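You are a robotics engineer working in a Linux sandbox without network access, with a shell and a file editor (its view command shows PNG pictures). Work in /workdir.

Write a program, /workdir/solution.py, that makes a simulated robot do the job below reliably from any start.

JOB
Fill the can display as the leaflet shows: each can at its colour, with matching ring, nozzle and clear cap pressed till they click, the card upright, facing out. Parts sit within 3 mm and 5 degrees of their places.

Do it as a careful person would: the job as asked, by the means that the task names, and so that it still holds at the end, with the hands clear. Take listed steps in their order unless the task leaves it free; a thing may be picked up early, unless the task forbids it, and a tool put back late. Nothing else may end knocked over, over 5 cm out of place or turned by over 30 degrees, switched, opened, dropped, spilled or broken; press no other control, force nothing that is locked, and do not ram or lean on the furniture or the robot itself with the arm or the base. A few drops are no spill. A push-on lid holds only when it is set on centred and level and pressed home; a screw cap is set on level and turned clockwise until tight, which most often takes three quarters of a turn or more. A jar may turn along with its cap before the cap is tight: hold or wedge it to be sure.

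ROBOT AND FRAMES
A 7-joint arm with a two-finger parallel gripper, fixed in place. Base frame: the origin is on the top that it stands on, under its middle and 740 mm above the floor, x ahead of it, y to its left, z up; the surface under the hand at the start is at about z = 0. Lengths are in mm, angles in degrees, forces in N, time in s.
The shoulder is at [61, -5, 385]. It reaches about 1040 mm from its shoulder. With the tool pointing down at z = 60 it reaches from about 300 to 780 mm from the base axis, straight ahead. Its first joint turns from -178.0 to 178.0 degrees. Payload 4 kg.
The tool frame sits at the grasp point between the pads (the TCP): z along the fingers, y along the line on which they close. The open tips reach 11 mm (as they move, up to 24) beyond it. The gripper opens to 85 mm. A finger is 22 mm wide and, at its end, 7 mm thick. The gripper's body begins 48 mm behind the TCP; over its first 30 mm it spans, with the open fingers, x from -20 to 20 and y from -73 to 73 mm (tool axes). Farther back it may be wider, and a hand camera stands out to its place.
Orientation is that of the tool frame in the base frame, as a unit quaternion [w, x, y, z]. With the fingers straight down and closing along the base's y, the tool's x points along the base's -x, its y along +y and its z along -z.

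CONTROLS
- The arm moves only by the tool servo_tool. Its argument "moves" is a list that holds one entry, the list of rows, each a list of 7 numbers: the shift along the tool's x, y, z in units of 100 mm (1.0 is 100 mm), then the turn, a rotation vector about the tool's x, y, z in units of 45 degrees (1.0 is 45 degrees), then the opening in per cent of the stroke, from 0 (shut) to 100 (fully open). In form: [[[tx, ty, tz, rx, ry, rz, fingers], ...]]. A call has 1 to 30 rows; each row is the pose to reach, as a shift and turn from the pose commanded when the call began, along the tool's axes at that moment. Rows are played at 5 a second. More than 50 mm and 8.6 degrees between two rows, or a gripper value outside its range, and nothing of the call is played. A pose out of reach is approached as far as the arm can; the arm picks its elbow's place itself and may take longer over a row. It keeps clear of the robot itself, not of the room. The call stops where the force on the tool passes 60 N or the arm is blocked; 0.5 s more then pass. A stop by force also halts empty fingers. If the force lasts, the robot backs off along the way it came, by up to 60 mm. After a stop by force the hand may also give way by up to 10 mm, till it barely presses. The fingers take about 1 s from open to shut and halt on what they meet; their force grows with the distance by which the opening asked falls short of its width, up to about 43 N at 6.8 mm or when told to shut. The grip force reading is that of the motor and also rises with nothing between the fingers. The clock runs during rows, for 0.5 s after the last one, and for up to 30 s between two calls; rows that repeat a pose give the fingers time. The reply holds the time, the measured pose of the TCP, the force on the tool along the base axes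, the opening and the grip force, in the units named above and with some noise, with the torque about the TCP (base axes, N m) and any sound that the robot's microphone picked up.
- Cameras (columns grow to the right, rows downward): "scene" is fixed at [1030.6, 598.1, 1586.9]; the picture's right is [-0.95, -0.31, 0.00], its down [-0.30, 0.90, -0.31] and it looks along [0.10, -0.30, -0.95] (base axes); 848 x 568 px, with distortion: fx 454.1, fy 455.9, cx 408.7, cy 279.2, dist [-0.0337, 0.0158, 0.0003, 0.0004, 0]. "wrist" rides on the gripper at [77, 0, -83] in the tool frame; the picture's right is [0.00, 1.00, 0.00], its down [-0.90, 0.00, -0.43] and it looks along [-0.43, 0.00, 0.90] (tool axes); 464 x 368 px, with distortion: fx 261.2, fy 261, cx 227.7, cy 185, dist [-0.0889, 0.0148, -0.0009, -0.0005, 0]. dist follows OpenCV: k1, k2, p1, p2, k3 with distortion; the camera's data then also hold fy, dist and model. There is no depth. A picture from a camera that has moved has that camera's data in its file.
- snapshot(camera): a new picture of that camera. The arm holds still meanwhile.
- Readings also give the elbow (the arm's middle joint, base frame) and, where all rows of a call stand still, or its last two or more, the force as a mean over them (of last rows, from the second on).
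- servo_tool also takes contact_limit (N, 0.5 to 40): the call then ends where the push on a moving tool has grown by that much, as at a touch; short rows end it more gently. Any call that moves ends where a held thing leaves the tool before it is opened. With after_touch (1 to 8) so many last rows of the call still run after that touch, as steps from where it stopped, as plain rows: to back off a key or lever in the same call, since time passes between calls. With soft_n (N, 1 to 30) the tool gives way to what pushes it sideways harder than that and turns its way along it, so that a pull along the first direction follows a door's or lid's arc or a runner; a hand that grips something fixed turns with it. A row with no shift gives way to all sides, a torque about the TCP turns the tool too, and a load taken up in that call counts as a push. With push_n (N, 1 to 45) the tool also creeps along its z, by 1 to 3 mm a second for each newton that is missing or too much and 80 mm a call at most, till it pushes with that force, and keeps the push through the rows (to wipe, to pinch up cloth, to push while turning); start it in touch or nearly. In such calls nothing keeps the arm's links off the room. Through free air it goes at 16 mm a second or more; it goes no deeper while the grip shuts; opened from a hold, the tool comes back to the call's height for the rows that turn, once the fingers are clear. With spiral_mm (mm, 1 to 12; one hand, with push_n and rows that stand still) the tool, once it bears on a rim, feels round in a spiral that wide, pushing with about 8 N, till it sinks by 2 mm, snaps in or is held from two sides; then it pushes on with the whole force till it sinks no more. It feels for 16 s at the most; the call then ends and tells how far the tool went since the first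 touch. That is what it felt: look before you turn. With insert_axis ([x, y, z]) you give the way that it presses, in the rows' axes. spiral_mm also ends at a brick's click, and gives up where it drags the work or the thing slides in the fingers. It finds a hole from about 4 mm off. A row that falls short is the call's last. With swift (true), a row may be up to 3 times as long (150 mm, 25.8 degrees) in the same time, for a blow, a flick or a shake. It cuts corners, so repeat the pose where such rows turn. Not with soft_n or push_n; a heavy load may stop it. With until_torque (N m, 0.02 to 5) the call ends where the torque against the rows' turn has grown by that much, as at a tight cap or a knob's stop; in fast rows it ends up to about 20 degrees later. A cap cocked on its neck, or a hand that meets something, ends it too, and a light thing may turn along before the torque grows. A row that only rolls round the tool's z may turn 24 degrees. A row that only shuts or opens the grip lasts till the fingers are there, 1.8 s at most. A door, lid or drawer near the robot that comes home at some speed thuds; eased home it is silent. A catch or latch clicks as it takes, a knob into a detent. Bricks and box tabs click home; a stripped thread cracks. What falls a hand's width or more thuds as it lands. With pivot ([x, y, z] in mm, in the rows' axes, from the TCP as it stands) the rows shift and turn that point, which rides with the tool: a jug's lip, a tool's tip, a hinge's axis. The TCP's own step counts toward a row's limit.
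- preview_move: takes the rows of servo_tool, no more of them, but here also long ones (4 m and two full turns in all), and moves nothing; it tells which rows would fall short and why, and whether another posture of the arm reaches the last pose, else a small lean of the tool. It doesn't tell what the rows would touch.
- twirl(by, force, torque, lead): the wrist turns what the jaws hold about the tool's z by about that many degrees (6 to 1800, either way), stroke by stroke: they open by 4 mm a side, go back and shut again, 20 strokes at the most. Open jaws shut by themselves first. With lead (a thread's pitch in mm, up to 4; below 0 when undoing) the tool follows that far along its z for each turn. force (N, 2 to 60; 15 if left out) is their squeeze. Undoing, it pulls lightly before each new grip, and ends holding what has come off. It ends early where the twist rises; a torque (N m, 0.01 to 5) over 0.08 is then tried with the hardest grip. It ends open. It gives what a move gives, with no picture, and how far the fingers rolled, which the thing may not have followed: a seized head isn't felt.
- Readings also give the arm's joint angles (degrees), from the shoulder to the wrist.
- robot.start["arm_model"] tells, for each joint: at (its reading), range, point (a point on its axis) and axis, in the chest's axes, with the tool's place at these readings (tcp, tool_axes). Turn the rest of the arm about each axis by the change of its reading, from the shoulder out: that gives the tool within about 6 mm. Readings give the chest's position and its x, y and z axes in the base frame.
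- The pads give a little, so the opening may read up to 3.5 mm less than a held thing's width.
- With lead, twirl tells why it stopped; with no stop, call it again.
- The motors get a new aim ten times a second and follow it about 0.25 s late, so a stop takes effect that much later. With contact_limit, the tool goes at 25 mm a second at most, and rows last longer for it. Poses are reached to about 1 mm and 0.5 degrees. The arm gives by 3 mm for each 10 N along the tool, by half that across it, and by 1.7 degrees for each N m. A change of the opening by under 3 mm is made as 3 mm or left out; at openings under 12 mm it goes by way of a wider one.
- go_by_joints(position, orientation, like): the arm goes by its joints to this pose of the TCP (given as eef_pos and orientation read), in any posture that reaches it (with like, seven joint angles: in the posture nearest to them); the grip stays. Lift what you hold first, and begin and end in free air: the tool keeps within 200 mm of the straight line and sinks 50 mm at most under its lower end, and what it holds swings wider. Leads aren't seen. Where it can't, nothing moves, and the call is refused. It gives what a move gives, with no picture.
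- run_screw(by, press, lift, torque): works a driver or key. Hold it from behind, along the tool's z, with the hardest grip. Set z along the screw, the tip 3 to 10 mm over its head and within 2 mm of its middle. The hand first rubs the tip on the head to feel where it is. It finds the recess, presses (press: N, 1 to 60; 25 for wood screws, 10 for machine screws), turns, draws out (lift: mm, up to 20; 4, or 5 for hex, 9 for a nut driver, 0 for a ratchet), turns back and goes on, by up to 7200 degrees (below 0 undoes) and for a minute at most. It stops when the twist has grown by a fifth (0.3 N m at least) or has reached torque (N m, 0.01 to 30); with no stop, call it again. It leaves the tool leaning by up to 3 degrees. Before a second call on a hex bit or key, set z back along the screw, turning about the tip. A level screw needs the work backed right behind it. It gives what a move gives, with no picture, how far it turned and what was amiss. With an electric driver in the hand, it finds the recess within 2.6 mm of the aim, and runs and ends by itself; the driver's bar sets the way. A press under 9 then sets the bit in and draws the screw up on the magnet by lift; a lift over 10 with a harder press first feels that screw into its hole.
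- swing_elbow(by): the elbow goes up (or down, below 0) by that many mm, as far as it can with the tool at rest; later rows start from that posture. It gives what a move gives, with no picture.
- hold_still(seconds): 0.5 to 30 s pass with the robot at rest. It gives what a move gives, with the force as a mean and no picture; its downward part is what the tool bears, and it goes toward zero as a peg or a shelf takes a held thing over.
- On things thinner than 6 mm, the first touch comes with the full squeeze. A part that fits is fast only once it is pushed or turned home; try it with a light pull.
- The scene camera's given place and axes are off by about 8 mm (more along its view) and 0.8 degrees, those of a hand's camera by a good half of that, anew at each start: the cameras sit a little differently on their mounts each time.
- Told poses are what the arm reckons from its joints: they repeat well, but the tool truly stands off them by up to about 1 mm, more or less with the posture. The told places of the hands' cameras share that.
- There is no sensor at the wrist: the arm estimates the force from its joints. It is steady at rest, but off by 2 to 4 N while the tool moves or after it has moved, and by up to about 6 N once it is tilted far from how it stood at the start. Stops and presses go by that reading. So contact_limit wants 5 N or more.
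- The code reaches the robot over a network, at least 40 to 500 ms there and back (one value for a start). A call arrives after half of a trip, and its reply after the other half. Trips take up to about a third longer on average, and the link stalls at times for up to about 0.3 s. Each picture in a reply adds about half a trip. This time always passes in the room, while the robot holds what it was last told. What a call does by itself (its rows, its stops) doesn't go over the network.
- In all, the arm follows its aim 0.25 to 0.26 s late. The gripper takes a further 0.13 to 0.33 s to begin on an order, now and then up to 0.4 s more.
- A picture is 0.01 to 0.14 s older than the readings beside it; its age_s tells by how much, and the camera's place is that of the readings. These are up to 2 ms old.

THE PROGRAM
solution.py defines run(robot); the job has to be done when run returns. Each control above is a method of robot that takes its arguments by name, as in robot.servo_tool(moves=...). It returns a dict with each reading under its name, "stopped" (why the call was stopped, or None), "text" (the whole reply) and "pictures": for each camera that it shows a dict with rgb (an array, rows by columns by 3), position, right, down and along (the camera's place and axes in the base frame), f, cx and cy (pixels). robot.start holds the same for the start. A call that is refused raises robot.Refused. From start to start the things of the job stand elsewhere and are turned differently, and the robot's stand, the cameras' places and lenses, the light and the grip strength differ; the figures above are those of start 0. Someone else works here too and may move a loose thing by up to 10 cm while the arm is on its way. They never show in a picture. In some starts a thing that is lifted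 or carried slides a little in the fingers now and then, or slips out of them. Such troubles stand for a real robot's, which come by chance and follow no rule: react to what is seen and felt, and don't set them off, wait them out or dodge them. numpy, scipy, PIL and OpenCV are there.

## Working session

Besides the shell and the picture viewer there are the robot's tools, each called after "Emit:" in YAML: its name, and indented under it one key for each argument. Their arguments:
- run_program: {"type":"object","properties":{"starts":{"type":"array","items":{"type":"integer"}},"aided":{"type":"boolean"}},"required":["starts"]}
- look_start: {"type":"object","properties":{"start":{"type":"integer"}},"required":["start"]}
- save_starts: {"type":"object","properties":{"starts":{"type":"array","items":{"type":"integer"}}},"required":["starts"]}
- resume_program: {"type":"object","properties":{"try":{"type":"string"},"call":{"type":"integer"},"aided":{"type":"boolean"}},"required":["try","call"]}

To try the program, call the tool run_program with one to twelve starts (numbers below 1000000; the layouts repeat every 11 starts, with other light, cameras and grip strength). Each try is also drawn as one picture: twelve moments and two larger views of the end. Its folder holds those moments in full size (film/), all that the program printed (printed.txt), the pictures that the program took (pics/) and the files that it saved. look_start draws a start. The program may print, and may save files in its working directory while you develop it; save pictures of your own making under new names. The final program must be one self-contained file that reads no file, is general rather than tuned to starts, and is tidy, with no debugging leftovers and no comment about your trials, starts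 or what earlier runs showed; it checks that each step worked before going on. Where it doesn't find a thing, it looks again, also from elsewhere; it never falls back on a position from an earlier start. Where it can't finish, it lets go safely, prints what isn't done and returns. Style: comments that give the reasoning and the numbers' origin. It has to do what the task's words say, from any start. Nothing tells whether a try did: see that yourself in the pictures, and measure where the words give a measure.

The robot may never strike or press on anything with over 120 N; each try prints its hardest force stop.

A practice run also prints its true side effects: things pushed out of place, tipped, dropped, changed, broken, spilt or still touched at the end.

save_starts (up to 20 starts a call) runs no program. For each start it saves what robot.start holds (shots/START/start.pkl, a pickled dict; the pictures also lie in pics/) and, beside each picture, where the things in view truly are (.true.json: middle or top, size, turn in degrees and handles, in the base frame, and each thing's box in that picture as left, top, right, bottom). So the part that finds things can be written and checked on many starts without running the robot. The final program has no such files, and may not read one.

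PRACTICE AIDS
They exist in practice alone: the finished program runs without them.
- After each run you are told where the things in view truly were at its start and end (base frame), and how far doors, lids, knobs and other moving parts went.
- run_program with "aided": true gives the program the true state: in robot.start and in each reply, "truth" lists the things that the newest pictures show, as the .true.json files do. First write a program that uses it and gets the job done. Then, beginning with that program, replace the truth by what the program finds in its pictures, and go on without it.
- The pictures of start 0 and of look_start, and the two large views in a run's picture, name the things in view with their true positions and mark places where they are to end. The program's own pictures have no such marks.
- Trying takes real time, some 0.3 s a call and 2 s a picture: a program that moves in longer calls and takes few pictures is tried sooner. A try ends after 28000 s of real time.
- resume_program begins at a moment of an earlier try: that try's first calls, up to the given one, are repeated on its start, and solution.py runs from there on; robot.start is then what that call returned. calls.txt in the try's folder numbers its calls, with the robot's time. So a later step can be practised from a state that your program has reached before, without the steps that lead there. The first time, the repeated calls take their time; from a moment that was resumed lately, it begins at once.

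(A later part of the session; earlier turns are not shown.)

```bash
cd /workdir/my; cat src/e_scene.py
```

```text
# ------------------------------------------------------------------------------ what is where

BOARD_HEIGHT = 8
SLIDE = np.array([1, 1, 0, 0, 0, .3])       # how a thing may be off that stands flat: x, y and yaw


def turned_over(T, part):
    return T @ pose(2 * part.pivot * Z, about(Y, 180))


class Scene:
    """The things of the job and their surroundings. A thing whose T is None is lost, or in the hand."""

    def __init__(self):
        self.camera = Camera()
        self.table, self.boards = None, []
        self.leaflet, self.holder, self.card = Leaflet('leaflet'), Holder('holder'), Card('card')
        self.parts = [Can('can', c) for c in COLOURS] + [Ring('ring', c) for c in COLOURS]
        self.parts += [Nozzle('nozzle') for _ in COLOURS] + [Cap('cap') for _ in COLOURS] + [self.card]

    def known(self, but=()):
        return [t for t in (self.leaflet, self.holder, *self.parts) if t.T is not None and t not in but]

    def stack(self, pocket):
        return [p for p in self.parts if p.seated and p.pocket == pocket]

    def display(self):
        return [self.holder] + [p for p in self.parts if p.seated]

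    def home(self, part):
        """Where a part belongs: in the holder, or on its can as that really stands in its pocket."""
        T = self.holder.T @ part.seat
        for can in self.stack(part.pocket)[:1]:
            T[:2, 3] = can.T[:2, 3]
        return T

    def inside_table(self, places):
        return (self.table.size[:2] / 2 - abs((places - self.table.centre) @ self.table.T[:3, :2])).min(-1)

    def inside_room(self, places):
        """How far places are from the furniture. A poster stand overhangs the table's left end by up to
        30 mm and a wire rack stands 130 mm off its right end; in front is an aisle, behind it a narrow one."""
        axes = self.table.T[:3, :2] * np.sign(self.table.T[[1, 0], [0, 1]])
        left, ahead = np.moveaxis((places - self.table.centre) @ axes, -1, 0)
        length, width = self.table.size[:2] / 2
        return np.min([length - 30 - left, length + 90 + left, width + 400 - ahead, width + 200 + ahead], 0)

    def floor(self, places):
        """The height of the table or board under places."""
        height = np.zeros(places.shape[:-1])
        for board in self.boards:
            height[board.distance(places * [1, 1, 0] + 4 * Z) < 0] = BOARD_HEIGHT
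        return height

    # -- laying outlines over pictures

    def masks(self, thing, views):
        """For each view, the pixels in which nothing hides the thing. All views look down, so only what
        is higher than the thing, or about as high and nearer, can do that, and only near the line of sight."""
        others, masks = [(t, t.top) for t in self.known([thing])], []
        centre, top = thing.centre, thing.top
        for view in views:
            eye = view.T[:3, 3]
            cover = [t for t, height in others
                     if height > (centre[2] if norm((t.centre - eye)[:2]) < norm((centre - eye)[:2]) - 20 else top + 2)
                     and t.distance(np.linspace(centre, eye, 30)).min() < norm(thing.size) / 2 + 25]
            cover += [held for held in view.held if held is not thing]
            masks.append(view.unhidden(cover, not view.between_pads(thing)))
        return masks

    def scorer(self, things, views):
        """A function that scores poses of the first thing, the others riding with it, at a blur in mm."""
        looks = [(view, thing, mask, inv(things[0].T) @ thing.T)
                 for thing in things for view, mask in zip(views, self.masks(thing, views))
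                 if sample(mask, view.pixels(apply(thing.T, thing.skin() * 1.2))).any()]

        def score(poses, mm):
            return sum((view.match(thing.outline, inv(view.T) @ poses @ relative, view.blur_for(thing, mm), mask, mm < 2)
                        for view, thing, mask, relative in looks), np.zeros(len(poses)))
        return score

    def fit(self, things, views, spread, axes=np.eye(3), doubt=None):
        """Move things, as one body, to where the views show them, and return the score. Spread tells how
        far they may be off along and about the axes; doubt, where given, what is likely."""
        start, middle, score = things[0].T, things[0].centre, self.scorer(things, views)
        spread = np.array(spread, float) + 1e-6
        doubt = 2 * spread if doubt is None else np.array(doubt, float) + 1e-6

        def poses(x):
            return pose(middle + x[..., :3] @ axes.T, spin(x[..., 3:] @ axes.T)) @ shifted(start, -middle)

        def cost(x):
            # One standard deviation costs as much as a quarter of a pixel's miss on a small part.
            return (3 * np.log1p((x / doubt) ** 2) + 300 * np.maximum(abs(x) / spread - 5, 0)).sum(1)

        x, reach = np.zeros(6), spread[:3].max()
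        for share in (1, .4, .15, .05):
            x = climb(lambda x: score(poses(x), reach * share) - cost(x),
                      spread * share, x, 5, 24 * (spread > 1e-3).sum())
            if reach * share < .5:
                break
        move = poses(x) @ inv(start)
        for thing in things:
            thing.T = move @ thing.T
        return score(things[0].T[None], 1.5)[0]

    def presence(self, thing, views):
        """The share of a thing's visible outline that has an edge of the right kind, and how much of
        the outline is visible, in whole outlines."""
        found = visible = shares = 0
        paint = []
        for view, mask in zip(views, self.masks(thing, views)):
            pieces = view.trace(thing.marks, (inv(view.T) @ thing.T)[None], BLURS[1], mask)
            strength, length, shows = (np.hstack(p) for p in zip(*pieces))
            found += (np.clip(strength / .1, -1, 1) * length * shows).sum()
            visible += (length * shows).sum()
            shares += (length * shows).sum() / length.sum()
            if thing.colour:
                points = apply(thing.T, thing.paint(apply(inv(thing.T), view.T[None, :3, 3]))[0])
                if len(points):
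                    tints = np.array(view.tints(points))[:, sample(mask, view.pixels(points)) > 0]
                    paint += list(likeness(thing.colour, *tints) - likeness('bare', *tints))
        # Print and glare take up much of a label, but a ring and some wood can't pass for a can.
        painted = np.clip(np.mean(paint) / .35, 0, 1) if paint else 1
        return painted * found / max(visible, 1), shares

    def gone(self, thing, views):
        """Whether the last of the views that has a clear sight of a thing's place shows it empty."""
        for view in views[::-1]:
            present, visible = self.presence(thing, [view])
            if visible > .6 and thing.shows_from(view.T[:3, 3]):
                return present < thing.evident / 2
        return False

    def best_start(self, thing, views, starts, mm, count=1):
        thing.T = starts[len(starts) // 2]
        masks = [view.unhidden(self.known([thing])) for view in views]
        scores = sum(view.match(thing.outline, inv(view.T) @ starts, view.blur_for(thing, mm), mask)
                     for view, mask in zip(views, masks))
        return starts[np.argsort(-scores)[:count]]

    def choose(self, thing, views, starts, spread):
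        """Fit the thing from each start and keep the best."""
        results = []
        for thing.T in starts:
            score = self.fit([thing], views, spread)
            # In doubt, standing is the likelier. A nozzle's outline is much the same any way up.
            doubt = .03 * (thing.T[2, 2] < .7)
            if isinstance(thing, Nozzle):
                doubt += np.mean([view.shading_miss(*thing.shading()) for view in views])
            results.append((score - abs(score) * doubt, thing.T))
        score, thing.T = max(results, key=lambda result: result[0])
        return score

    # -- the surroundings

    def bare_table(self, views):
        """The places, as x and y, that show the table's green."""
        self.camera.learn_tint(views)
        points = chart_points(0, step=6)
        green = cv2.blur(chart(views, 'table', points), (3, 3))
        _, labels, stats, _ = cv2.connectedComponentsWithStats(np.uint8(green > .25))
        large = np.isin(labels, 1 + np.flatnonzero(stats[1:, cv2.CC_STAT_AREA] > 400))
        if not large.any():
            raise Trouble('the table is not in view')
        return np.float32(points[large][:, :2])

    def find_table(self, views):
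        """The smallest rectangle round the green, but for stray patches, with its x along its length."""
        points = self.bare_table(views)
        rough = cv2.minAreaRect(points)[2]
        frames = about(Z, rough + np.arange(-10, 10, .25))[:, :2, :2]
        low, high = np.quantile(points @ frames, [.01, .99], axis=1)
        best = (high - low).prod(1).argmin()
        middle, size = frames[best] @ (low + high)[best] / 2, (high - low)[best] * 1.02 + 6
        yaw = np.degrees(np.arctan2(*frames[best, ::-1, 0])) + 90 * (size[0] < size[1])
        self.table = Thing('table', on_surface([*middle, 0], yaw), (max(size), min(size), 0))

    PB = 2.5, 8
    def sheet_merit(self, poses, views, masks):
        """For poses of the leaflet, from 0 (anywhere else) to 2: how well the views agree on its print, plus
        the share of its outline that has an edge, less twice the share that shows table or wood instead.
        No one of these would do, since the sheet is as dark as the table in shade and as pale as the floor."""
        points, prints, sums = apply(poses, Leaflet.PRINT), [], 0
        for view, mask in zip(views, masks):
            eyes = apply(inv(poses @ Leaflet.SHEET), view.T[None, :3, 3]) - 150 * Y
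            in_front = eyes[..., 2] > .25 * norm(eyes, axis=-1)
            pixels, bare = view.pixels(points), likeness('bare', *view.tints(points))
            (edge, length, edge_shows), = view.trace(self.leaflet.outline, inv(view.T) @ poses, BLURS[2], mask)
            shows, length = sample(mask, pixels) * 1., length * edge_shows * in_front
            sums += np.array([[(bare * shows).sum(1), shows.sum(1)],
                              [(np.tanh(edge / .1) * length).sum(1), length.sum(1)]])
            fine, coarse = (sample(view.soft(blur), pixels).mean(-1) + .1 for blur in self.PB)
            prints.append((np.tanh(5 * np.log(fine / coarse)), shows * in_front))
        shared, total = 0, .05 * len(Leaflet.PRINT)         # a small overlap must not pass for agreement
        for (a, shows_a), (b, shows_b) in itertools.combinations(prints, 2):
            shared += (2 * a * b * shows_a * shows_b).sum(1)
            total += ((a * a + b * b) * shows_a * shows_b).sum(1)
        bare, edged = sums[:, 0] / (sums[:, 1] + 100)
        return shared / total + edged - 2 * bare

    def find_leaflet(self, views):
        """Its lower edge is somewhere on the border of the bare table or boards, with table under its foot."""
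        points, masks = chart_points(0, step=6), [view.unhidden(ROBOT) for view in views]
        bare = cv2.GaussianBlur(chart(views, 'bare', points), (0, 0), 2)
        back = -np.stack(np.gradient(bare), -1)
        border = (norm(back, axis=-1) > .04) & (abs(bare - .45) < .15)
        starts = on_surface(points[border], np.degrees(np.arctan2(-back[border, 0], back[border, 1])))
        feet = apply(starts, 90 * Y[None])[:, 0]
        starts = starts[(self.inside_table(feet) > 0) & (ROBOT[0].distance(feet + 80 * Z) > 60)]
        merits, results = self.sheet_merit(starts, views, masks), []
        for _ in range(6):
            start = starts[merits.argmax()]
            merits[norm(starts[:, :3, 3] - start[:3, 3], axis=1) < 40] = -np.inf
            x = climb(lambda x: self.sheet_merit(start @ on_surface(x * [1, 1, 0], x[:, 2]), views, masks),
                      [25, 10, 6], np.zeros(3), 10, 60)
            results.append(start @ on_surface(x * [1, 1, 0], x[2]))
        merits = self.sheet_merit(np.array(results), views, masks)
        self.leaflet.T = results[merits.argmax()]
        self.report_merit(merits)
        return merits.max() > 1

    def find_holder(self, views):
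        """Any two of its coloured patches, at the right distance, give a guess."""
        holder, points, guesses = self.holder, chart_points(30), []
        riders = self.display()[1:]
        hidden_by = self.known([holder] + riders)
        patches = {c: summits(chart(views, c, points, hidden_by), points, 7, .1, 8) for c in COLOURS}
        for first, second in itertools.combinations(COLOURS, 2):
            for a, b in itertools.product(patches[first], patches[second]):
                if abs(norm(b - a) - (POCKET_X[second] - POCKET_X[first])) < 25:
                    guess = on_surface((a + b) / 2, np.degrees(np.arctan2(*(b - a)[1::-1])))
                    guesses.append(guess @ pose([-(POCKET_X[first] + POCKET_X[second]) / 2, 21, -30]))
        old = holder.T
        if guesses:
            self.choose(holder, views, self.best_start(holder, views, np.array(guesses), 6, 3), 6 * SLIDE)
        if not guesses or self.presence(holder, views)[0] < holder.evident:
            holder.T = old
            return False
        for part in riders:
            part.T = holder.T @ inv(old) @ part.T
        return True

    def calibrate(self, views):
        """Find the camera's true seat on the hand, as that with which all views agree on the holder."""
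        holder, x = self.holder, np.zeros(9)
        start, masks = holder.T, self.masks(holder, views)
        doubt = np.array([4, 4, 4, .5, .5, .5])             # the stated error of the camera's mount

        def poses(x):
            return pose(x[..., :3], spin(x[..., 3:6])), start @ on_surface(x[..., 6:] * [1, 1, 0], x[..., 8])

        def score(x):
            offset, T = poses(x)
            return sum(view.match(holder.outline, inv(view.told @ offset) @ T, blur, mask, blur < 2)
                       for view, mask in zip(views, masks)) - 6 * ((x[:, :6] / doubt) ** 2).sum(1)

        for blur, share in zip(BLURS[[3, 2, 1, 0, 0]], (1, .6, .3, .12, .05)):
            x = climb(score, share * np.r_[doubt, 3, 3, 1], x, 10, 200)
        self.camera.offset, holder.T = poses(x)

    def find_boards(self, views):
        points = chart_points(BOARD_HEIGHT)
        wood = (chart(views, 'wood', points, self.known()) > .3) & (self.inside_table(points) > -10)
        wood = cv2.morphologyEx(np.uint8(wood), cv2.MORPH_OPEN, np.ones((3, 3)))
        count, labels, stats, _ = cv2.connectedComponentsWithStats(wood)
        self.boards = []
        for label in 1 + np.flatnonzero(stats[1:, cv2.CC_STAT_AREA] > 1000):
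            middle, size, yaw = cv2.minAreaRect(np.float32(points[labels == label][:, :2]))
            self.boards.append(Thing('board', on_surface([*middle, 0], yaw), (*np.add(size, 3), BOARD_HEIGHT)))

    # -- the loose parts

    def rests(self, part, place):
        """Poses in which a part may rest at a place: standing, and for the tall ones lying."""
        foot = place * [1, 1, 0] + self.floor(place[None])[0] * Z
        if part is self.card:
            return on_surface(foot, np.arange(0, 180, 10))
        lying = pose(foot + part.width / 2 * Z, about(Z, np.arange(0, 360, 30)) @ about(Y, 90))
        lying = lying @ pose(-part.pivot * Z)
        return np.vstack([pose(foot)[None], lying[:0 if isinstance(part, Ring) else None]])

    def locate(self, part, views, place, within, guess=None):
        """Fit a part in whatever way it rests near a place, and return the score."""
        rests = self.rests(part, place)
        shifts = np.stack(grid(*[np.linspace(-within, within, 7)] * 2, [0]), -1)
        kinds = [rests] if part is self.card else [rests[:1], rests[1:]]
        starts = [self.best_start(part, views, shifted(kind[:, None], shifts).reshape(-1, 4, 4), within / 4)[0]
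                  for kind in kinds if len(kind)]
        if part.round:
            starts += [turned_over(start, part) for start in starts[guess is None or not isinstance(part, Nozzle):]]
        starts += [] if guess is None else [guess]
        reach = max(within / 4, 2)
        tilt = 0 if isinstance(part, Nozzle) else 6         # too small to tell a tilt by, or to rest tilted
        spread = [2 * reach, 2 * reach, 0, 0, 0, 5] if part is self.card else [reach, reach, 2, tilt, tilt, 6]
        score = self.choose(part, views, starts, spread)
        if part is self.card:
            self.face_card(views, guess)
        return score

    def settle(self, part, views):
        """A part that seems to stand or lie nearly flat does so exactly: fit it again that way."""
        tilt = angle_from_up(part.T[:3, 2])
        flat = 90 * round(tilt / 90)
        if abs(tilt - flat) > (6 if flat != 90 else 3):
            return
        axis = np.cross(Z, part.T[:3, 2] + 1e-9 * X)
        axes = about(axis / norm(axis), flat - tilt) @ part.T[:3, :3]
        lift = (part.width if flat == 90 else part.height) / 2
        floors = np.array([0, BOARD_HEIGHT])
        misses = abs(part.centre[2] - lift - floors)
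        best = (misses + 3 * (floors != self.floor(part.centre[None]))).argmin()
        if misses[best] < 5:
            part.T = pose([*part.centre[:2], floors[best] + lift], axes) @ pose(-part.height / 2 * Z)
            self.fit([part], views, [1.5, 1.5, 0, 0, 0, 2 * (flat == 90 or not part.round)])

    def face_card(self, views, guess):
        """Turn the card's frame so that -y is its purple side, which has far less green than the white
        one. The guess counts a fifth of a good view, and so decides where all are edge-on."""
        card = self.card
        points = apply(card.T, np.stack(grid(np.linspace(-40, 40, 9), [0], [25, 35, 45]), -1))
        votes = 0 if guess is None else -.002 * card.T[:3, 1] @ guess[:3, 1]
        for view, mask in zip(views, self.masks(card, views)):
            red, blue, _ = view.tints(points)
            shows, eye = sample(mask, view.pixels(points)), apply(inv(card.T), view.T[None, :3, 3])[0]
            if abs(eye[1]) > .15 * norm(eye):
                votes += (shows * np.clip(red + blue - .3, -.15, .15)).sum() * eye[1] / norm(eye) ** 2
        if votes > 0:
            card.T = card.T @ pose(axes=about(Z, 180))

    def measure_card(self, view):
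        """Where a card that stands between the open fingers is along its length."""
        card = self.card
        before, axes = card.T, card.T[:3, :3]
        self.fit([card], [view], [0, .7, 0, 0, 0, .5], axes)
        shifts = np.outer(np.arange(-9, 9, .25), axes[:, 0])
        scores = view.match(card.ends, inv(view.T) @ shifted(card.T, shifts), BLURS[1], view.unhidden(hand=False))
        card.T = shifted(before, shifts[(scores - norm(shifts, axis=1) / 2).argmax()])

    def find(self, part, views):
        """Search the views for a part, and for its lost twins; tell whether it was found."""
        twins = [p for p in self.parts if p.name == part.name and p.T is None and p is not part]
        kind, z, blur, within = {Can: (part.colour, 35, 12, 24), Ring: (part.colour, 14, 12, 10),
                                 Nozzle: ('white', 18, 4, 6), Cap: ('clear', 28, 12, 12),
                                 Card: ('white', 71, 3, 15)}[type(part)]
        part.T, points, found = None, chart_points(z), []
        hidden_by = self.known() + ROBOT
        values = chart(views, kind, points, hidden_by, True) * (self.inside_table(points) > 15)
        if part is self.card:
            values = streaks(values, 37)
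        masks = [view.unhidden(hidden_by) for view in views]
        for place in summits(values, points, blur, .08, 5 + 3 * len(twins)):
            showing = [view for view, mask in zip(views, masks) if sample(mask, view.pixels(place[None]))[0]]
            nearest = sorted(showing, key=lambda view: norm(view.T[:3, 3] - place))[:4]
            if len(nearest) > 1:
                score = self.locate(part, nearest, place, within)
                present, visible = self.presence(part, nearest)
                mirage = sum(norm(part.centre - missed) < 25 for missed in part.missed_at) > 1
                if present > part.evident and visible > 1.1 and self.inside_table(part.centre) > 20 and not mirage:
                    found.append((present ** 2 * score, part.T, nearest))
                self.report_candidate(part, place, score, present, visible)
        part.T, waiting = None, [part] + twins
        for _, T, nearest in sorted(found, key=lambda f: -f[0]):
            centre = apply(T, part.height / 2 * Z[None])
            if waiting and all(t.distance(centre)[0] > part.width / 5 for t in self.known() + ROBOT):
                waiting[0].T = T
                self.settle(waiting.pop(0), nearest)
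        return part.T is not None

    def find_parts(self, views):
        """Find all parts afresh, each kind before those that it could pass for: a can for a ring, a blue
        ring for a cap, the glare on a cap for a nozzle."""
        for part in self.parts:
            part.T = None
        for kinds in ((Can, Card), (Ring, Cap, Nozzle)):
            for part in {part.name: part for kind in kinds for part in self.parts if isinstance(part, kind)}.values():
                self.find(part, views)
            self.find_boards(views)

    def report_candidate(self, *a):
        pass

    def report_merit(self, *a):
        pass
```

```bash
cd /workdir/my; cat src/f_arm.py src/g_plan.py
```

```text
# ------------------------------------------------------------------------------------ moving

STROKE = 85
TOUCH = 7           # the force estimate is off by up to 4 N in motion, so a touch must be firmer than that
BERTH = 45          # the room that the arm leaves round things on its way


class Dropped(Trouble):
    """The part is no longer between the fingers."""


class Blocked(Exception):
    """The arm ran into something that the scene does not hold, so it is not safe to go on."""


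class Arm:
    """Moves the robot, clear of all that the scene holds. T is the tool's measured pose and aim the
    commanded one; the load is the part in the fingers, and grip its pose in the tool frame."""

    def __init__(self, robot, scene):
        self.robot, self.scene = robot, scene
        self.load = self.grip = None
        self.asked = 100
        self.clicks = 0
        self.unknown_below = 290        # until they are found, things may reach as high as the leaflet
        self.note(robot.start)

    def note(self, reply, aim=None):
        w, *xyz = reply['orientation']
        self.T = pose(reply['eef_pos'], Rotation.from_quat([*xyz, w]).as_matrix())
        self.aim = self.T if aim is None or reply.get('stopped') else aim
        self.joints, self.opening = np.array(reply['joint angles']), reply['opening']
        self.force = np.array(reply.get('mean force', reply['force']))
        self.clicks += any(sound in str(reply.get('heard')) for sound in ('snap', 'click'))
        # The pads give by up to 3.5 mm.
        if self.load and self.opening < max(self.load.width - 4, self.load.width * .4):
            part, self.load = self.load, None
            part.last_seen = self.T[:3, 3] * [1, 1, 0]
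            raise Dropped(f'the {part.name} slipped out of the fingers')
        return reply.get('stopped')

    def look(self):
        view = View(self.scene.camera, self.robot.snapshot(camera='wrist')['pictures']['wrist'], self.opening)
        if self.load:
            held = copy.copy(self.load)
            held.T = view.tool @ self.grip
            view.held = [held]
        return view

    # -- room

    def clearance(self, joints, opening=None, loaded=True, ignore=(), floor=0):
        """The least gap between the arm, in each of these postures, and anything else."""
        balls = hand_balls(self.opening if opening is None else opening)
        if loaded and self.load:
            balls = np.vstack([balls, np.c_[apply(self.grip, self.load.balls()[:, :3]), self.load.balls()[:, 3]]])
        tools, elbows, wrists = forward(joints)
        forearm = np.stack([wrists + (elbows - wrists) * k for k in (0, .25, .5)], 1)
        centres = np.concatenate([apply(tools, balls[:, :3]), forearm], 1)
        radii = np.r_[balls[:, 3], [52] * 3]
        below = [centres[..., 2] - max(floor, self.unknown_below)] + [b.distance(centres) for b in self.scene.boards]
        gaps = np.min(below, 0) - radii
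        # The height of a surface is known far better than the place of a thing.
        gaps = np.minimum(gaps * 8, gaps + 14)
        if self.scene.table is not None:
            gaps = np.minimum(gaps, self.scene.inside_room(centres) - radii)
        low, high = centres.min((0, 1)), centres.max((0, 1))
        for thing in self.scene.known(ignore) + ROBOT:
            if norm(thing.centre - thing.centre.clip(low, high)) < norm(thing.size) + 52 + BERTH:
                gaps = np.minimum(gaps, thing.distance(centres) - radii)
        return gaps.min(1)

    def raised(self, joints):
        """The posture itself and higher ones like it, drawn in where the arm is too short."""
        T = forward(joints)[0]
        inward = (SHOULDER - T[:3, 3]) * [1, 1, 0]
        result = [joints]
        for rise in (50, 120, 200, 300):
            options = postures(shifted(T, rise * Z + np.outer([0, .08, .16, .25, -.2, -.5], inward)))
            for pair in options:
                change = np.nan_to_num(abs(pair - joints).max(1), nan=np.inf)
                if change.min() < 100:
                    result.append(pair[change.argmin()])
                    break
        return result

    def route(self, goal):
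        """The shortest chain of straight joint moves that keeps its berth, less near its two ends."""
        ends = np.array([self.joints, goal])
        end_places, end_gaps = forward(ends)[0][:, :3, 3], self.clearance(ends)
        nodes = self.raised(self.joints), self.raised(goal)
        checked = {}

        def lack(a, b):
            key = a.tobytes(), b.tobytes()
            if key not in checked:
                path = np.linspace(a, b, int(abs(b - a).max() / 2.5) + 2)
                away = norm(forward(path)[0][:, None, :3, 3] - end_places, axis=-1)
                wanted = np.minimum((end_gaps * .8 + away * .2).min(1), BERTH)
                gaps = self.clearance(path)
                checked[key] = np.inf if gaps.min() < min(5, end_gaps.min() - 2) else (wanted - gaps).max()
            return checked[key]

        # With the upper arm upright and the forearm level, the hand is above everything.
        hubs = ends.copy()
        hubs[:, 1:4] = 5, 0, 85
        chains = [[self.joints] + [a] * (i > 0) + list(hubs[via]) + [b] * (j > 0) + [goal]
                  for (i, a), (j, b) in itertools.product(*map(enumerate, nodes)) for via in ([], [0], [1], [0, 1])]
        chains.sort(key=lambda chain: (abs(np.diff(chain, axis=0)).max(1) + 25).sum())
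        best, least = None, np.inf
        for chain in chains:
            worst = max(lack(a, b) for a, b in zip(chain, chain[1:]))
            if worst < least:
                best, least = chain, worst
            if least <= 0:
                break
        if best is None:
            raise Trouble('no clear way for the arm')
        return best

    # -- moves

    def travel(self, goal):
        """Go to a posture, round whatever is in the way."""
        chain = self.route(goal)
        for a, b in zip(chain, chain[1:]):
            # go_by_joints leaves the straight joint move where its arc is too wide, so swings go in pieces.
            for joints in np.linspace(a, b, int((abs(b - a) / [65, 50, 90, 60, 170, 90, 340]).max()) + 2)[1:]:
                T = forward(joints)[0]
                *xyz, w = Rotation.from_matrix(T[:3, :3]).as_quat().tolist()
                try:
                    stopped = self.note(self.robot.go_by_joints(
                        position=T[:3, 3].tolist(), orientation=[w, *xyz], like=joints.tolist()), T)
                except self.robot.Refused:
                    stopped = self.follow(forward(np.linspace(self.joints, joints, 6)[1:])[0])
                if norm(self.force) > 20 or 'force' in str(stopped) or 'blocked' in str(stopped):
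                    raise Blocked('the arm ran into something')
                if stopped or norm(self.T[:3, 3] - T[:3, 3]) > 25:
                    raise Trouble(f'the arm did not get through ({stopped})')

    def play(self, poses, **options):
        rows = [[*(inv(self.aim) @ T)[:3, 3] / 100, *turn_between(self.aim, T) / 45, self.asked] for T in poses]
        return self.note(self.robot.servo_tool(moves=[np.array(rows).tolist()], **options), poses[-1])

    def follow(self, corners, step=40, rest=1, **options):
        """Go along straight lines through poses, and rest there for some rows as the motors catch up."""
        poses = []
        for a, b in zip([self.aim, *corners], corners):
            shift, turn = b[:3, 3] - a[:3, 3], turn_between(a, b)
            count = int(max(norm(shift) / step, norm(turn) / 7)) + 1
            poses += [pose(a[:3, 3] + shift * k, a[:3, :3] @ spin(turn * k)) for k in np.arange(1, count + 1) / count]
        while len(poses) + rest > 30:
            stopped = self.play(poses[:20], **options)
            if stopped:
                return stopped
            poses = poses[20:]
        return self.play(poses + poses[-1:] * rest, **options)

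    def reach(self, T):
        """Go straight to a pose. Each new aim is missed by up to 0.5 mm along each axis, at random,
        so only a larger miss is worth correcting."""
        start, rest = self.aim, self.force
        for _ in range(3):
            stopped = self.follow([T], step=25, rest=2)
            if abs(self.T - T)[:3, 3].max() < 1 and norm(turn_between(self.T, T)) < 1:
                return
            self.aim = self.T
            if stopped or norm(self.force - rest) > TOUCH + 2:
                self.follow([start], step=25)
                raise Trouble('the hand met something on its way')
        if norm((self.T - T)[:3, 3]) > 4:
            raise Trouble('the hand fell short of its place')

    def rise(self, by):
        self.follow([shifted(self.aim, by * Z)], step=25)

    def feel(self, T):
        """Move slowly to a pose, and tell whether something was touched on the way."""
        start = self.aim
        touched = bool(self.follow([T], step=4, rest=2, contact_limit=TOUCH))
        if touched:
            # The aim stays on the line, as far along as the tool got.
            way = (T - start)[:3, 3]
            self.aim = pose(start[:3, 3] + way * (way @ (self.T - start)[:3, 3]) / (way @ way), T[:3, :3])
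        return touched

    def press(self, force):
        """Push straight down till a click or that force, then take the load off. Tell if it clicked."""
        clicks = self.clicks
        self.play([self.aim] * 3)
        start, rest = self.aim, self.force[2]
        while self.clicks == clicks and self.force[2] - rest < force and self.aim[2, 3] > start[2, 3] - 30:
            # The arm gives 1 mm for 1.7 N, and partly sideways, which would drag the light holder along.
            sideways = (.7 * (start - self.T)[:2, 3]).clip(-1, 1)
            if self.play([shifted(self.aim, [*sideways, -2.5])] * 3):
                break
        self.play([shifted(start, (self.T - start)[2, 3] * Z)] * 3)
        return self.clicks > clicks

    def fingers(self, opening):
        self.asked = min(100 * opening / STROKE, 100)
        self.play([self.aim] * 2)

    def take(self, part):
        """Shut the fingers on a part where the scene has it."""
        self.fingers(0)
        if not max(part.width - 4, part.width * .4) < self.opening < part.width + 3:
            self.fingers(part.width + 2 * PLAY)
            raise Trouble(f'the fingers did not close on the {part.name}')
        self.load, self.grip, part.T = part, squared(inv(self.T) @ part.T, part), None

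    def release(self, play=6):
        part, self.load = self.load, None
        part.T = self.T @ self.grip
        self.fingers(part.width + 2 * play)


def squared(grip, part):
    """A part's pose in the tool frame, as flat pads leave it: in the middle and square to them."""
    pitch = np.degrees(np.arctan2(grip[0, 2], grip[2, 2]))
    facing = 180 * (not part.round and grip[1, 1] < 0)
    return pose(grip[:3, 3] * [1, 0, 1], about(Y, pitch) @ about(Z, facing))


# ------------------------------------------------------------------------- choosing hand poses

PLAY = 8                                # between each open finger and a part: several times the error of a fit


def crowding(gap):
    """The cost of passing a thing by this gap."""
    return np.where(gap > 2.5, 3 * np.maximum(1 - gap / 20, 0) ** 2, np.inf)


def firmness(part, grip):
    """How much of the part's wall the pads (22 by 37 mm) bear on, as a share of what is needed."""
    x, _, z = np.moveaxis(apply(grip, np.outer(np.linspace(*part.wall, 60), Z)), -1, 0)
    tip = fingertip(part.width)
    borne = (part.wall[1] - part.wall[0]) * ((abs(x) < 10.5) & (z < tip) & (z > tip - 37)).mean(-1)
    return np.minimum(borne / part.bearing, 1)


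def grips(part):
    """The ways to hold a part, as its poses in the tool frame, and what each costs. The hand may
    lean about the line of closing, and the pads may bear nearer their tips or corners."""
    hold, lean, depth, side = grid(part.holds, np.arange(-180, 180, 10), [-1, .5, 2, 4, 6.5, 10, 15], [0, -3, 3, -6, 6])
    axes = downward(0, lean)
    offset = np.stack([side, 0 * side, depth - fingertip(part.width)], -1)
    held = inv(pose(np.outer(hold, Z) + (axes @ offset[..., None])[..., 0], axes))
    firm, body = firmness(part, held), hand_balls(part.width)[-15:]
    fits = (firm > .35) & ((part.distance(body[:, :3], held) - body[:, 3]).min(1) > 5)
    held, cost = held[fits], (3 * (1 - firm) + .03 * abs(side) + .3 * (hold != part.holds[0]))[fits]
    if part.round:
        return held, cost
    return np.vstack([held, held @ pose(axes=about(Z, 180))]), np.tile(cost, 2)


def upright_grip(card, grip):
    """The card held by the middle of its upper edge, facing the same way as in this grip."""
    tool = pose((card.height + fingertip(card.width) - 10) * Z, downward(180 * (grip[1, 1] < 0)))
    return inv(tool)


class Planner:
    """Chooses where the hand should stand to look at, take or put a thing."""

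    def __init__(self, arm):
        self.arm, self.scene = arm, arm.scene
        # Where a part may be brought, each with the cost of the further handling that it leaves.
        self.goals = [(self.seat_poses, 0), (self.standing_poses, 4), (self.lying_poses, 12)]

    def vantage(self, place, distance, earlier, subject, side):
        """A posture from which the camera sees a place: from another side than in the earlier views, or
        from the side asked for."""
        heading, pitch, scale = grid(HEADINGS, [12, 25, 38, 50], [1, 1.25, 1.6])
        axes = downward(heading, pitch - 18)
        # The place is to show a little above the picture's middle, clear of the fingers.
        sight = axes @ about(-Y, 18) @ Z
        eyes = place - sight * (distance * scale)[:, None]
        joints, cost = easiest(pose(eyes - axes @ CAMERA[:3, 3], axes))
        cost = cost / 2 + 2 * (scale - 1) + abs(pitch - 30) / 40 + abs(joints - self.arm.joints).max(1) / 120
        cost += 8 * sight @ side
        for view in earlier:
            other = (place - view.T[:3, 3]) / norm(place - view.T[:3, 3])
            cost += 4 * np.maximum(1 - norm(sight - other, axis=1) / .7, 0)
        if len(subject) == 1:
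            cost += [3 * (not subject[0].shows_from(eye)) for eye in eyes]
        rays = place + (eyes - place)[:, None] * np.linspace(.1, 1, 19)[:, None]
        for thing in self.scene.known(subject):
            cost += .3 * np.clip(12 - thing.distance(rays).min(1), 0, 15)
        usable = np.flatnonzero(np.isfinite(cost))
        if len(usable):
            cost[usable] += crowding((self.arm.clearance(joints[usable]) - 20) / 2)
        if not np.isfinite(cost).any():
            raise Trouble('no place to look from')
        return joints[np.nanargmin(cost)]

    def rough_costs(self, part, T, tools):
        """What hand poses at a part in pose T cost by their lean and by the arm's posture alone. The
        fingertips' corners must stay above the part's lowest point."""
        lean, sideways = angle_from_up(-tools[..., :3, 2]), abs(tools[..., 2, 1])
        corners = tools[..., 2, 3] + fingertip(part.width) * tools[..., 2, 2] - 10 * abs(tools[..., 2, 0])
        cost = np.full(lean.shape, np.inf)
        usable = (lean < 66) & (sideways < .4) & (corners > apply(T, part.skin())[:, 2].min())
        if usable.any():
            cost[usable] = easiest(tools[usable])[1] + (lean[usable] / 40) ** 2 + 3 * sideways[usable]
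        return cost

    def best_pose(self, part, tools, rough, rise, **surroundings):
        """Of these hand poses at a part, the cheapest that can also be come to from straight above."""
        tools, cost = tools[np.argsort(rough)[:48]], np.sort(rough)[:48]
        column = shifted(tools[:, None], np.outer([0, 12, 30, rise / 2, rise], Z))
        both = postures(column)
        strains = strain(both).max(1)
        joints = both[np.arange(len(both)), :, strains.argmin(1)]
        cost = cost + strains.min(1) / 2 + abs(np.diff(joints, axis=1)).max((1, 2)) / 60
        usable = np.flatnonzero(np.isfinite(cost))
        if not len(usable):
            return np.inf, None, None
        joints = joints[usable]
        gaps = self.arm.clearance(joints.reshape(-1, 7), part.width + 2 * surroundings.pop('play'),
                                  False, **surroundings).reshape(len(usable), -1).min(1)
        shut = self.arm.clearance(joints[:, 0], part.width, False, **surroundings)
        cost = cost[usable] + crowding(np.minimum(gaps, shut))
        best = cost.argmin()
        return cost[best], tools[usable[best]], joints[best, -1]

    def surroundings(self, part, T):
        """What counts as being in the way of the hand at a part in pose T. On a can the fingers come
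        close to what is under the part, and need only stay above the part's underside."""
        under = [p for p in self.scene.parts if p.seated and norm((p.centre - T[:3, 3])[:2]) < 25 and T[2, 3] > 90]
        return dict(ignore=[part] + under, floor=T[2, 3] if under else 0)

    def take_poses(self, part):
        """The part's frame turned every way that makes no difference, beginning with its y level."""
        if not part.round:
            return part.T[None]
        up = part.T[2, :3]
        return part.T @ pose(axes=about(Z, HEADINGS + np.degrees(np.arctan2(up[1], up[0]))))

    def seat_poses(self, part):
        """The poses in which the part is home. The card may lean out a little in its slot, which takes
        the hand away from the caps."""
        turns = about(Z, HEADINGS) if part.round else about(X, [0, 4])
        return self.scene.home(part) @ pose(part.short * Z, turns)

    def spare_places(self, part, radius):
        """A few free, flat spots within easy reach, well apart, and their bearings from the arm."""
        places = chart_points(0, step=20).reshape(-1, 3)
        places[:, 2] = self.scene.floor(places)
        room = np.min([t.distance(places + 15 * Z) for t in self.scene.known([part]) + ROBOT]
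                      + [self.scene.inside_table(places)], 0)
        footprint = cylindrical(radius + 30, np.radians(HEADINGS), 0)
        flat = (self.scene.floor(places[:, None] + footprint) == places[:, 2:]).all(1)
        x, y, _ = (places - SHOULDER).T
        merit = np.minimum(room, 150) - np.maximum(abs(np.hypot(x, y) - 520) - 80, 0)
        merit -= .03 * norm(places - self.scene.holder.centre, axis=1) + 1000 * (~flat | (room < radius + 25) | (x < 130))
        chosen = []
        while len(chosen) < 3 and merit.max() > -500:
            chosen.append(merit.argmax())
            merit[norm(places - places[chosen[-1]], axis=1) < 130] = -np.inf
        if not chosen:
            raise Trouble(f'there is no free spot for the {part.name}')
        return places[chosen, None], np.degrees(np.arctan2(y, x))[chosen, None]

    def standing_poses(self, part):
        """The card stands in the arm's own plane, where the hand rights itself by the wrist's bend alone."""
        places, bearings = self.spare_places(part, part.size[0] / 2)
        return on_surface(places, bearings + (HEADINGS if part.round else [0, 180])).reshape(-1, 4, 4)

    def lying_poses(self, part):
        """The ways to lay a part down from which it is best stood up."""
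        places, bearings = self.spare_places(part, part.height / 2)
        poses = on_surface(places + part.width / 2 * Z, bearings + np.arange(0, 360, 90)).reshape(-1, 4, 4)
        poses, trial, costs = poses @ pose(-part.height / 2 * X, about(Y, 90)), copy.copy(part), []
        for trial.T in poses:
            costs.append(self.take(trial, self.goals[:2])[0])
        poses = poses[np.argsort(costs)[:np.isfinite(costs).sum().clip(1, 3)]]
        return np.vstack([poses, poses @ pose(axes=about(Z, 180))])

    def put(self, part, goal, poses, grip):
        """Cost, hand pose and posture above it for bringing a part in this grip to one of a goal's poses."""
        tools = poses @ inv(grip)
        cost, tool, above = self.best_pose(part, tools, self.rough_costs(part, poses[0], tools), part.entry + HOVER,
                                           play=6, **self.surroundings(part, poses[0]))
        if goal == self.seat_poses and part.snaps:
            cost += 15 * max(.85 - firmness(part, grip), 0)         # a push would twist it out of a scant grip
        if goal != self.seat_poses and not part.round and np.isfinite(cost):
            cost += self.put(part, self.seat_poses, self.seat_poses(part), upright_grip(part, grip))[0]
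        return cost, tool, above

    def bring(self, part, grip, may_insert):
        """Whether a part in this grip is best brought straight home, the hand pose for putting it,
        and the posture above that."""
        best = np.inf, False, None, None
        for goal, extra in self.goals[not may_insert:2 + part.round]:
            if extra < best[0]:
                cost, tool, above = self.put(part, goal, goal(part), grip)
                if cost + extra < best[0]:
                    best = cost + extra, goal == self.seat_poses, tool, above
        if best[2] is not None:
            return best[1:]
        # It sits too badly in the fingers for any of these, so it is just lowered till something touches.
        places, bearings = self.spare_places(part, part.height / 2)
        depth = max(apply(grip, part.skin())[:, 2].max(), fingertip(part.width))
        tools = pose(places + depth * Z, downward(bearings + HEADINGS)).reshape(-1, 4, 4)
        joints, cost = easiest(shifted(tools, HOVER * Z))
        return False, tools[cost.argmin()], joints[cost.argmin()]

    def take(self, part, goals=None):
        """The cost, the hand pose at which to take a part, and the posture above it: chosen together
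        with the pose for putting it, since the grip is the same for both."""
        held, weakness = grips(part)
        tools = self.take_poses(part) @ inv(held)[:, None]
        rough = self.rough_costs(part, part.T, tools)
        for tool in part.shunned:
            rough += 3 * (abs(tools[..., :3, :3] - tool[:3, :3]).max((-1, -2)) < .45)
        usable = np.flatnonzero(np.isfinite(rough.min(1)))
        best = np.inf, None, None
        for goal, extra in goals or self.goals[part.toppled:2 + part.round]:
            if extra >= best[0] or not len(usable):
                break
            poses = goal(part)
            turned = self.rough_costs(part, poses[0], poses @ inv(held[usable])[:, None]).min(1)
            bounds = extra + weakness[usable] + rough[usable].min(1) + turned
            for bound, i in sorted(zip(bounds, usable))[:100]:
                if bound >= best[0]:
                    break
                rise = max(part.top - tools[i, rough[i].argmin(), 2, 3] + 45, 50)
                cost, tool, joints = self.best_pose(part, tools[i], rough[i], rise,
                                                    play=PLAY, **self.surroundings(part, part.T))
                cost += extra + weakness[i]
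                if cost < best[0]:
                    cost += self.put(part, goal, poses, held[i])[0]
                if cost < best[0]:
                    best = cost, tool, joints
        return best
```

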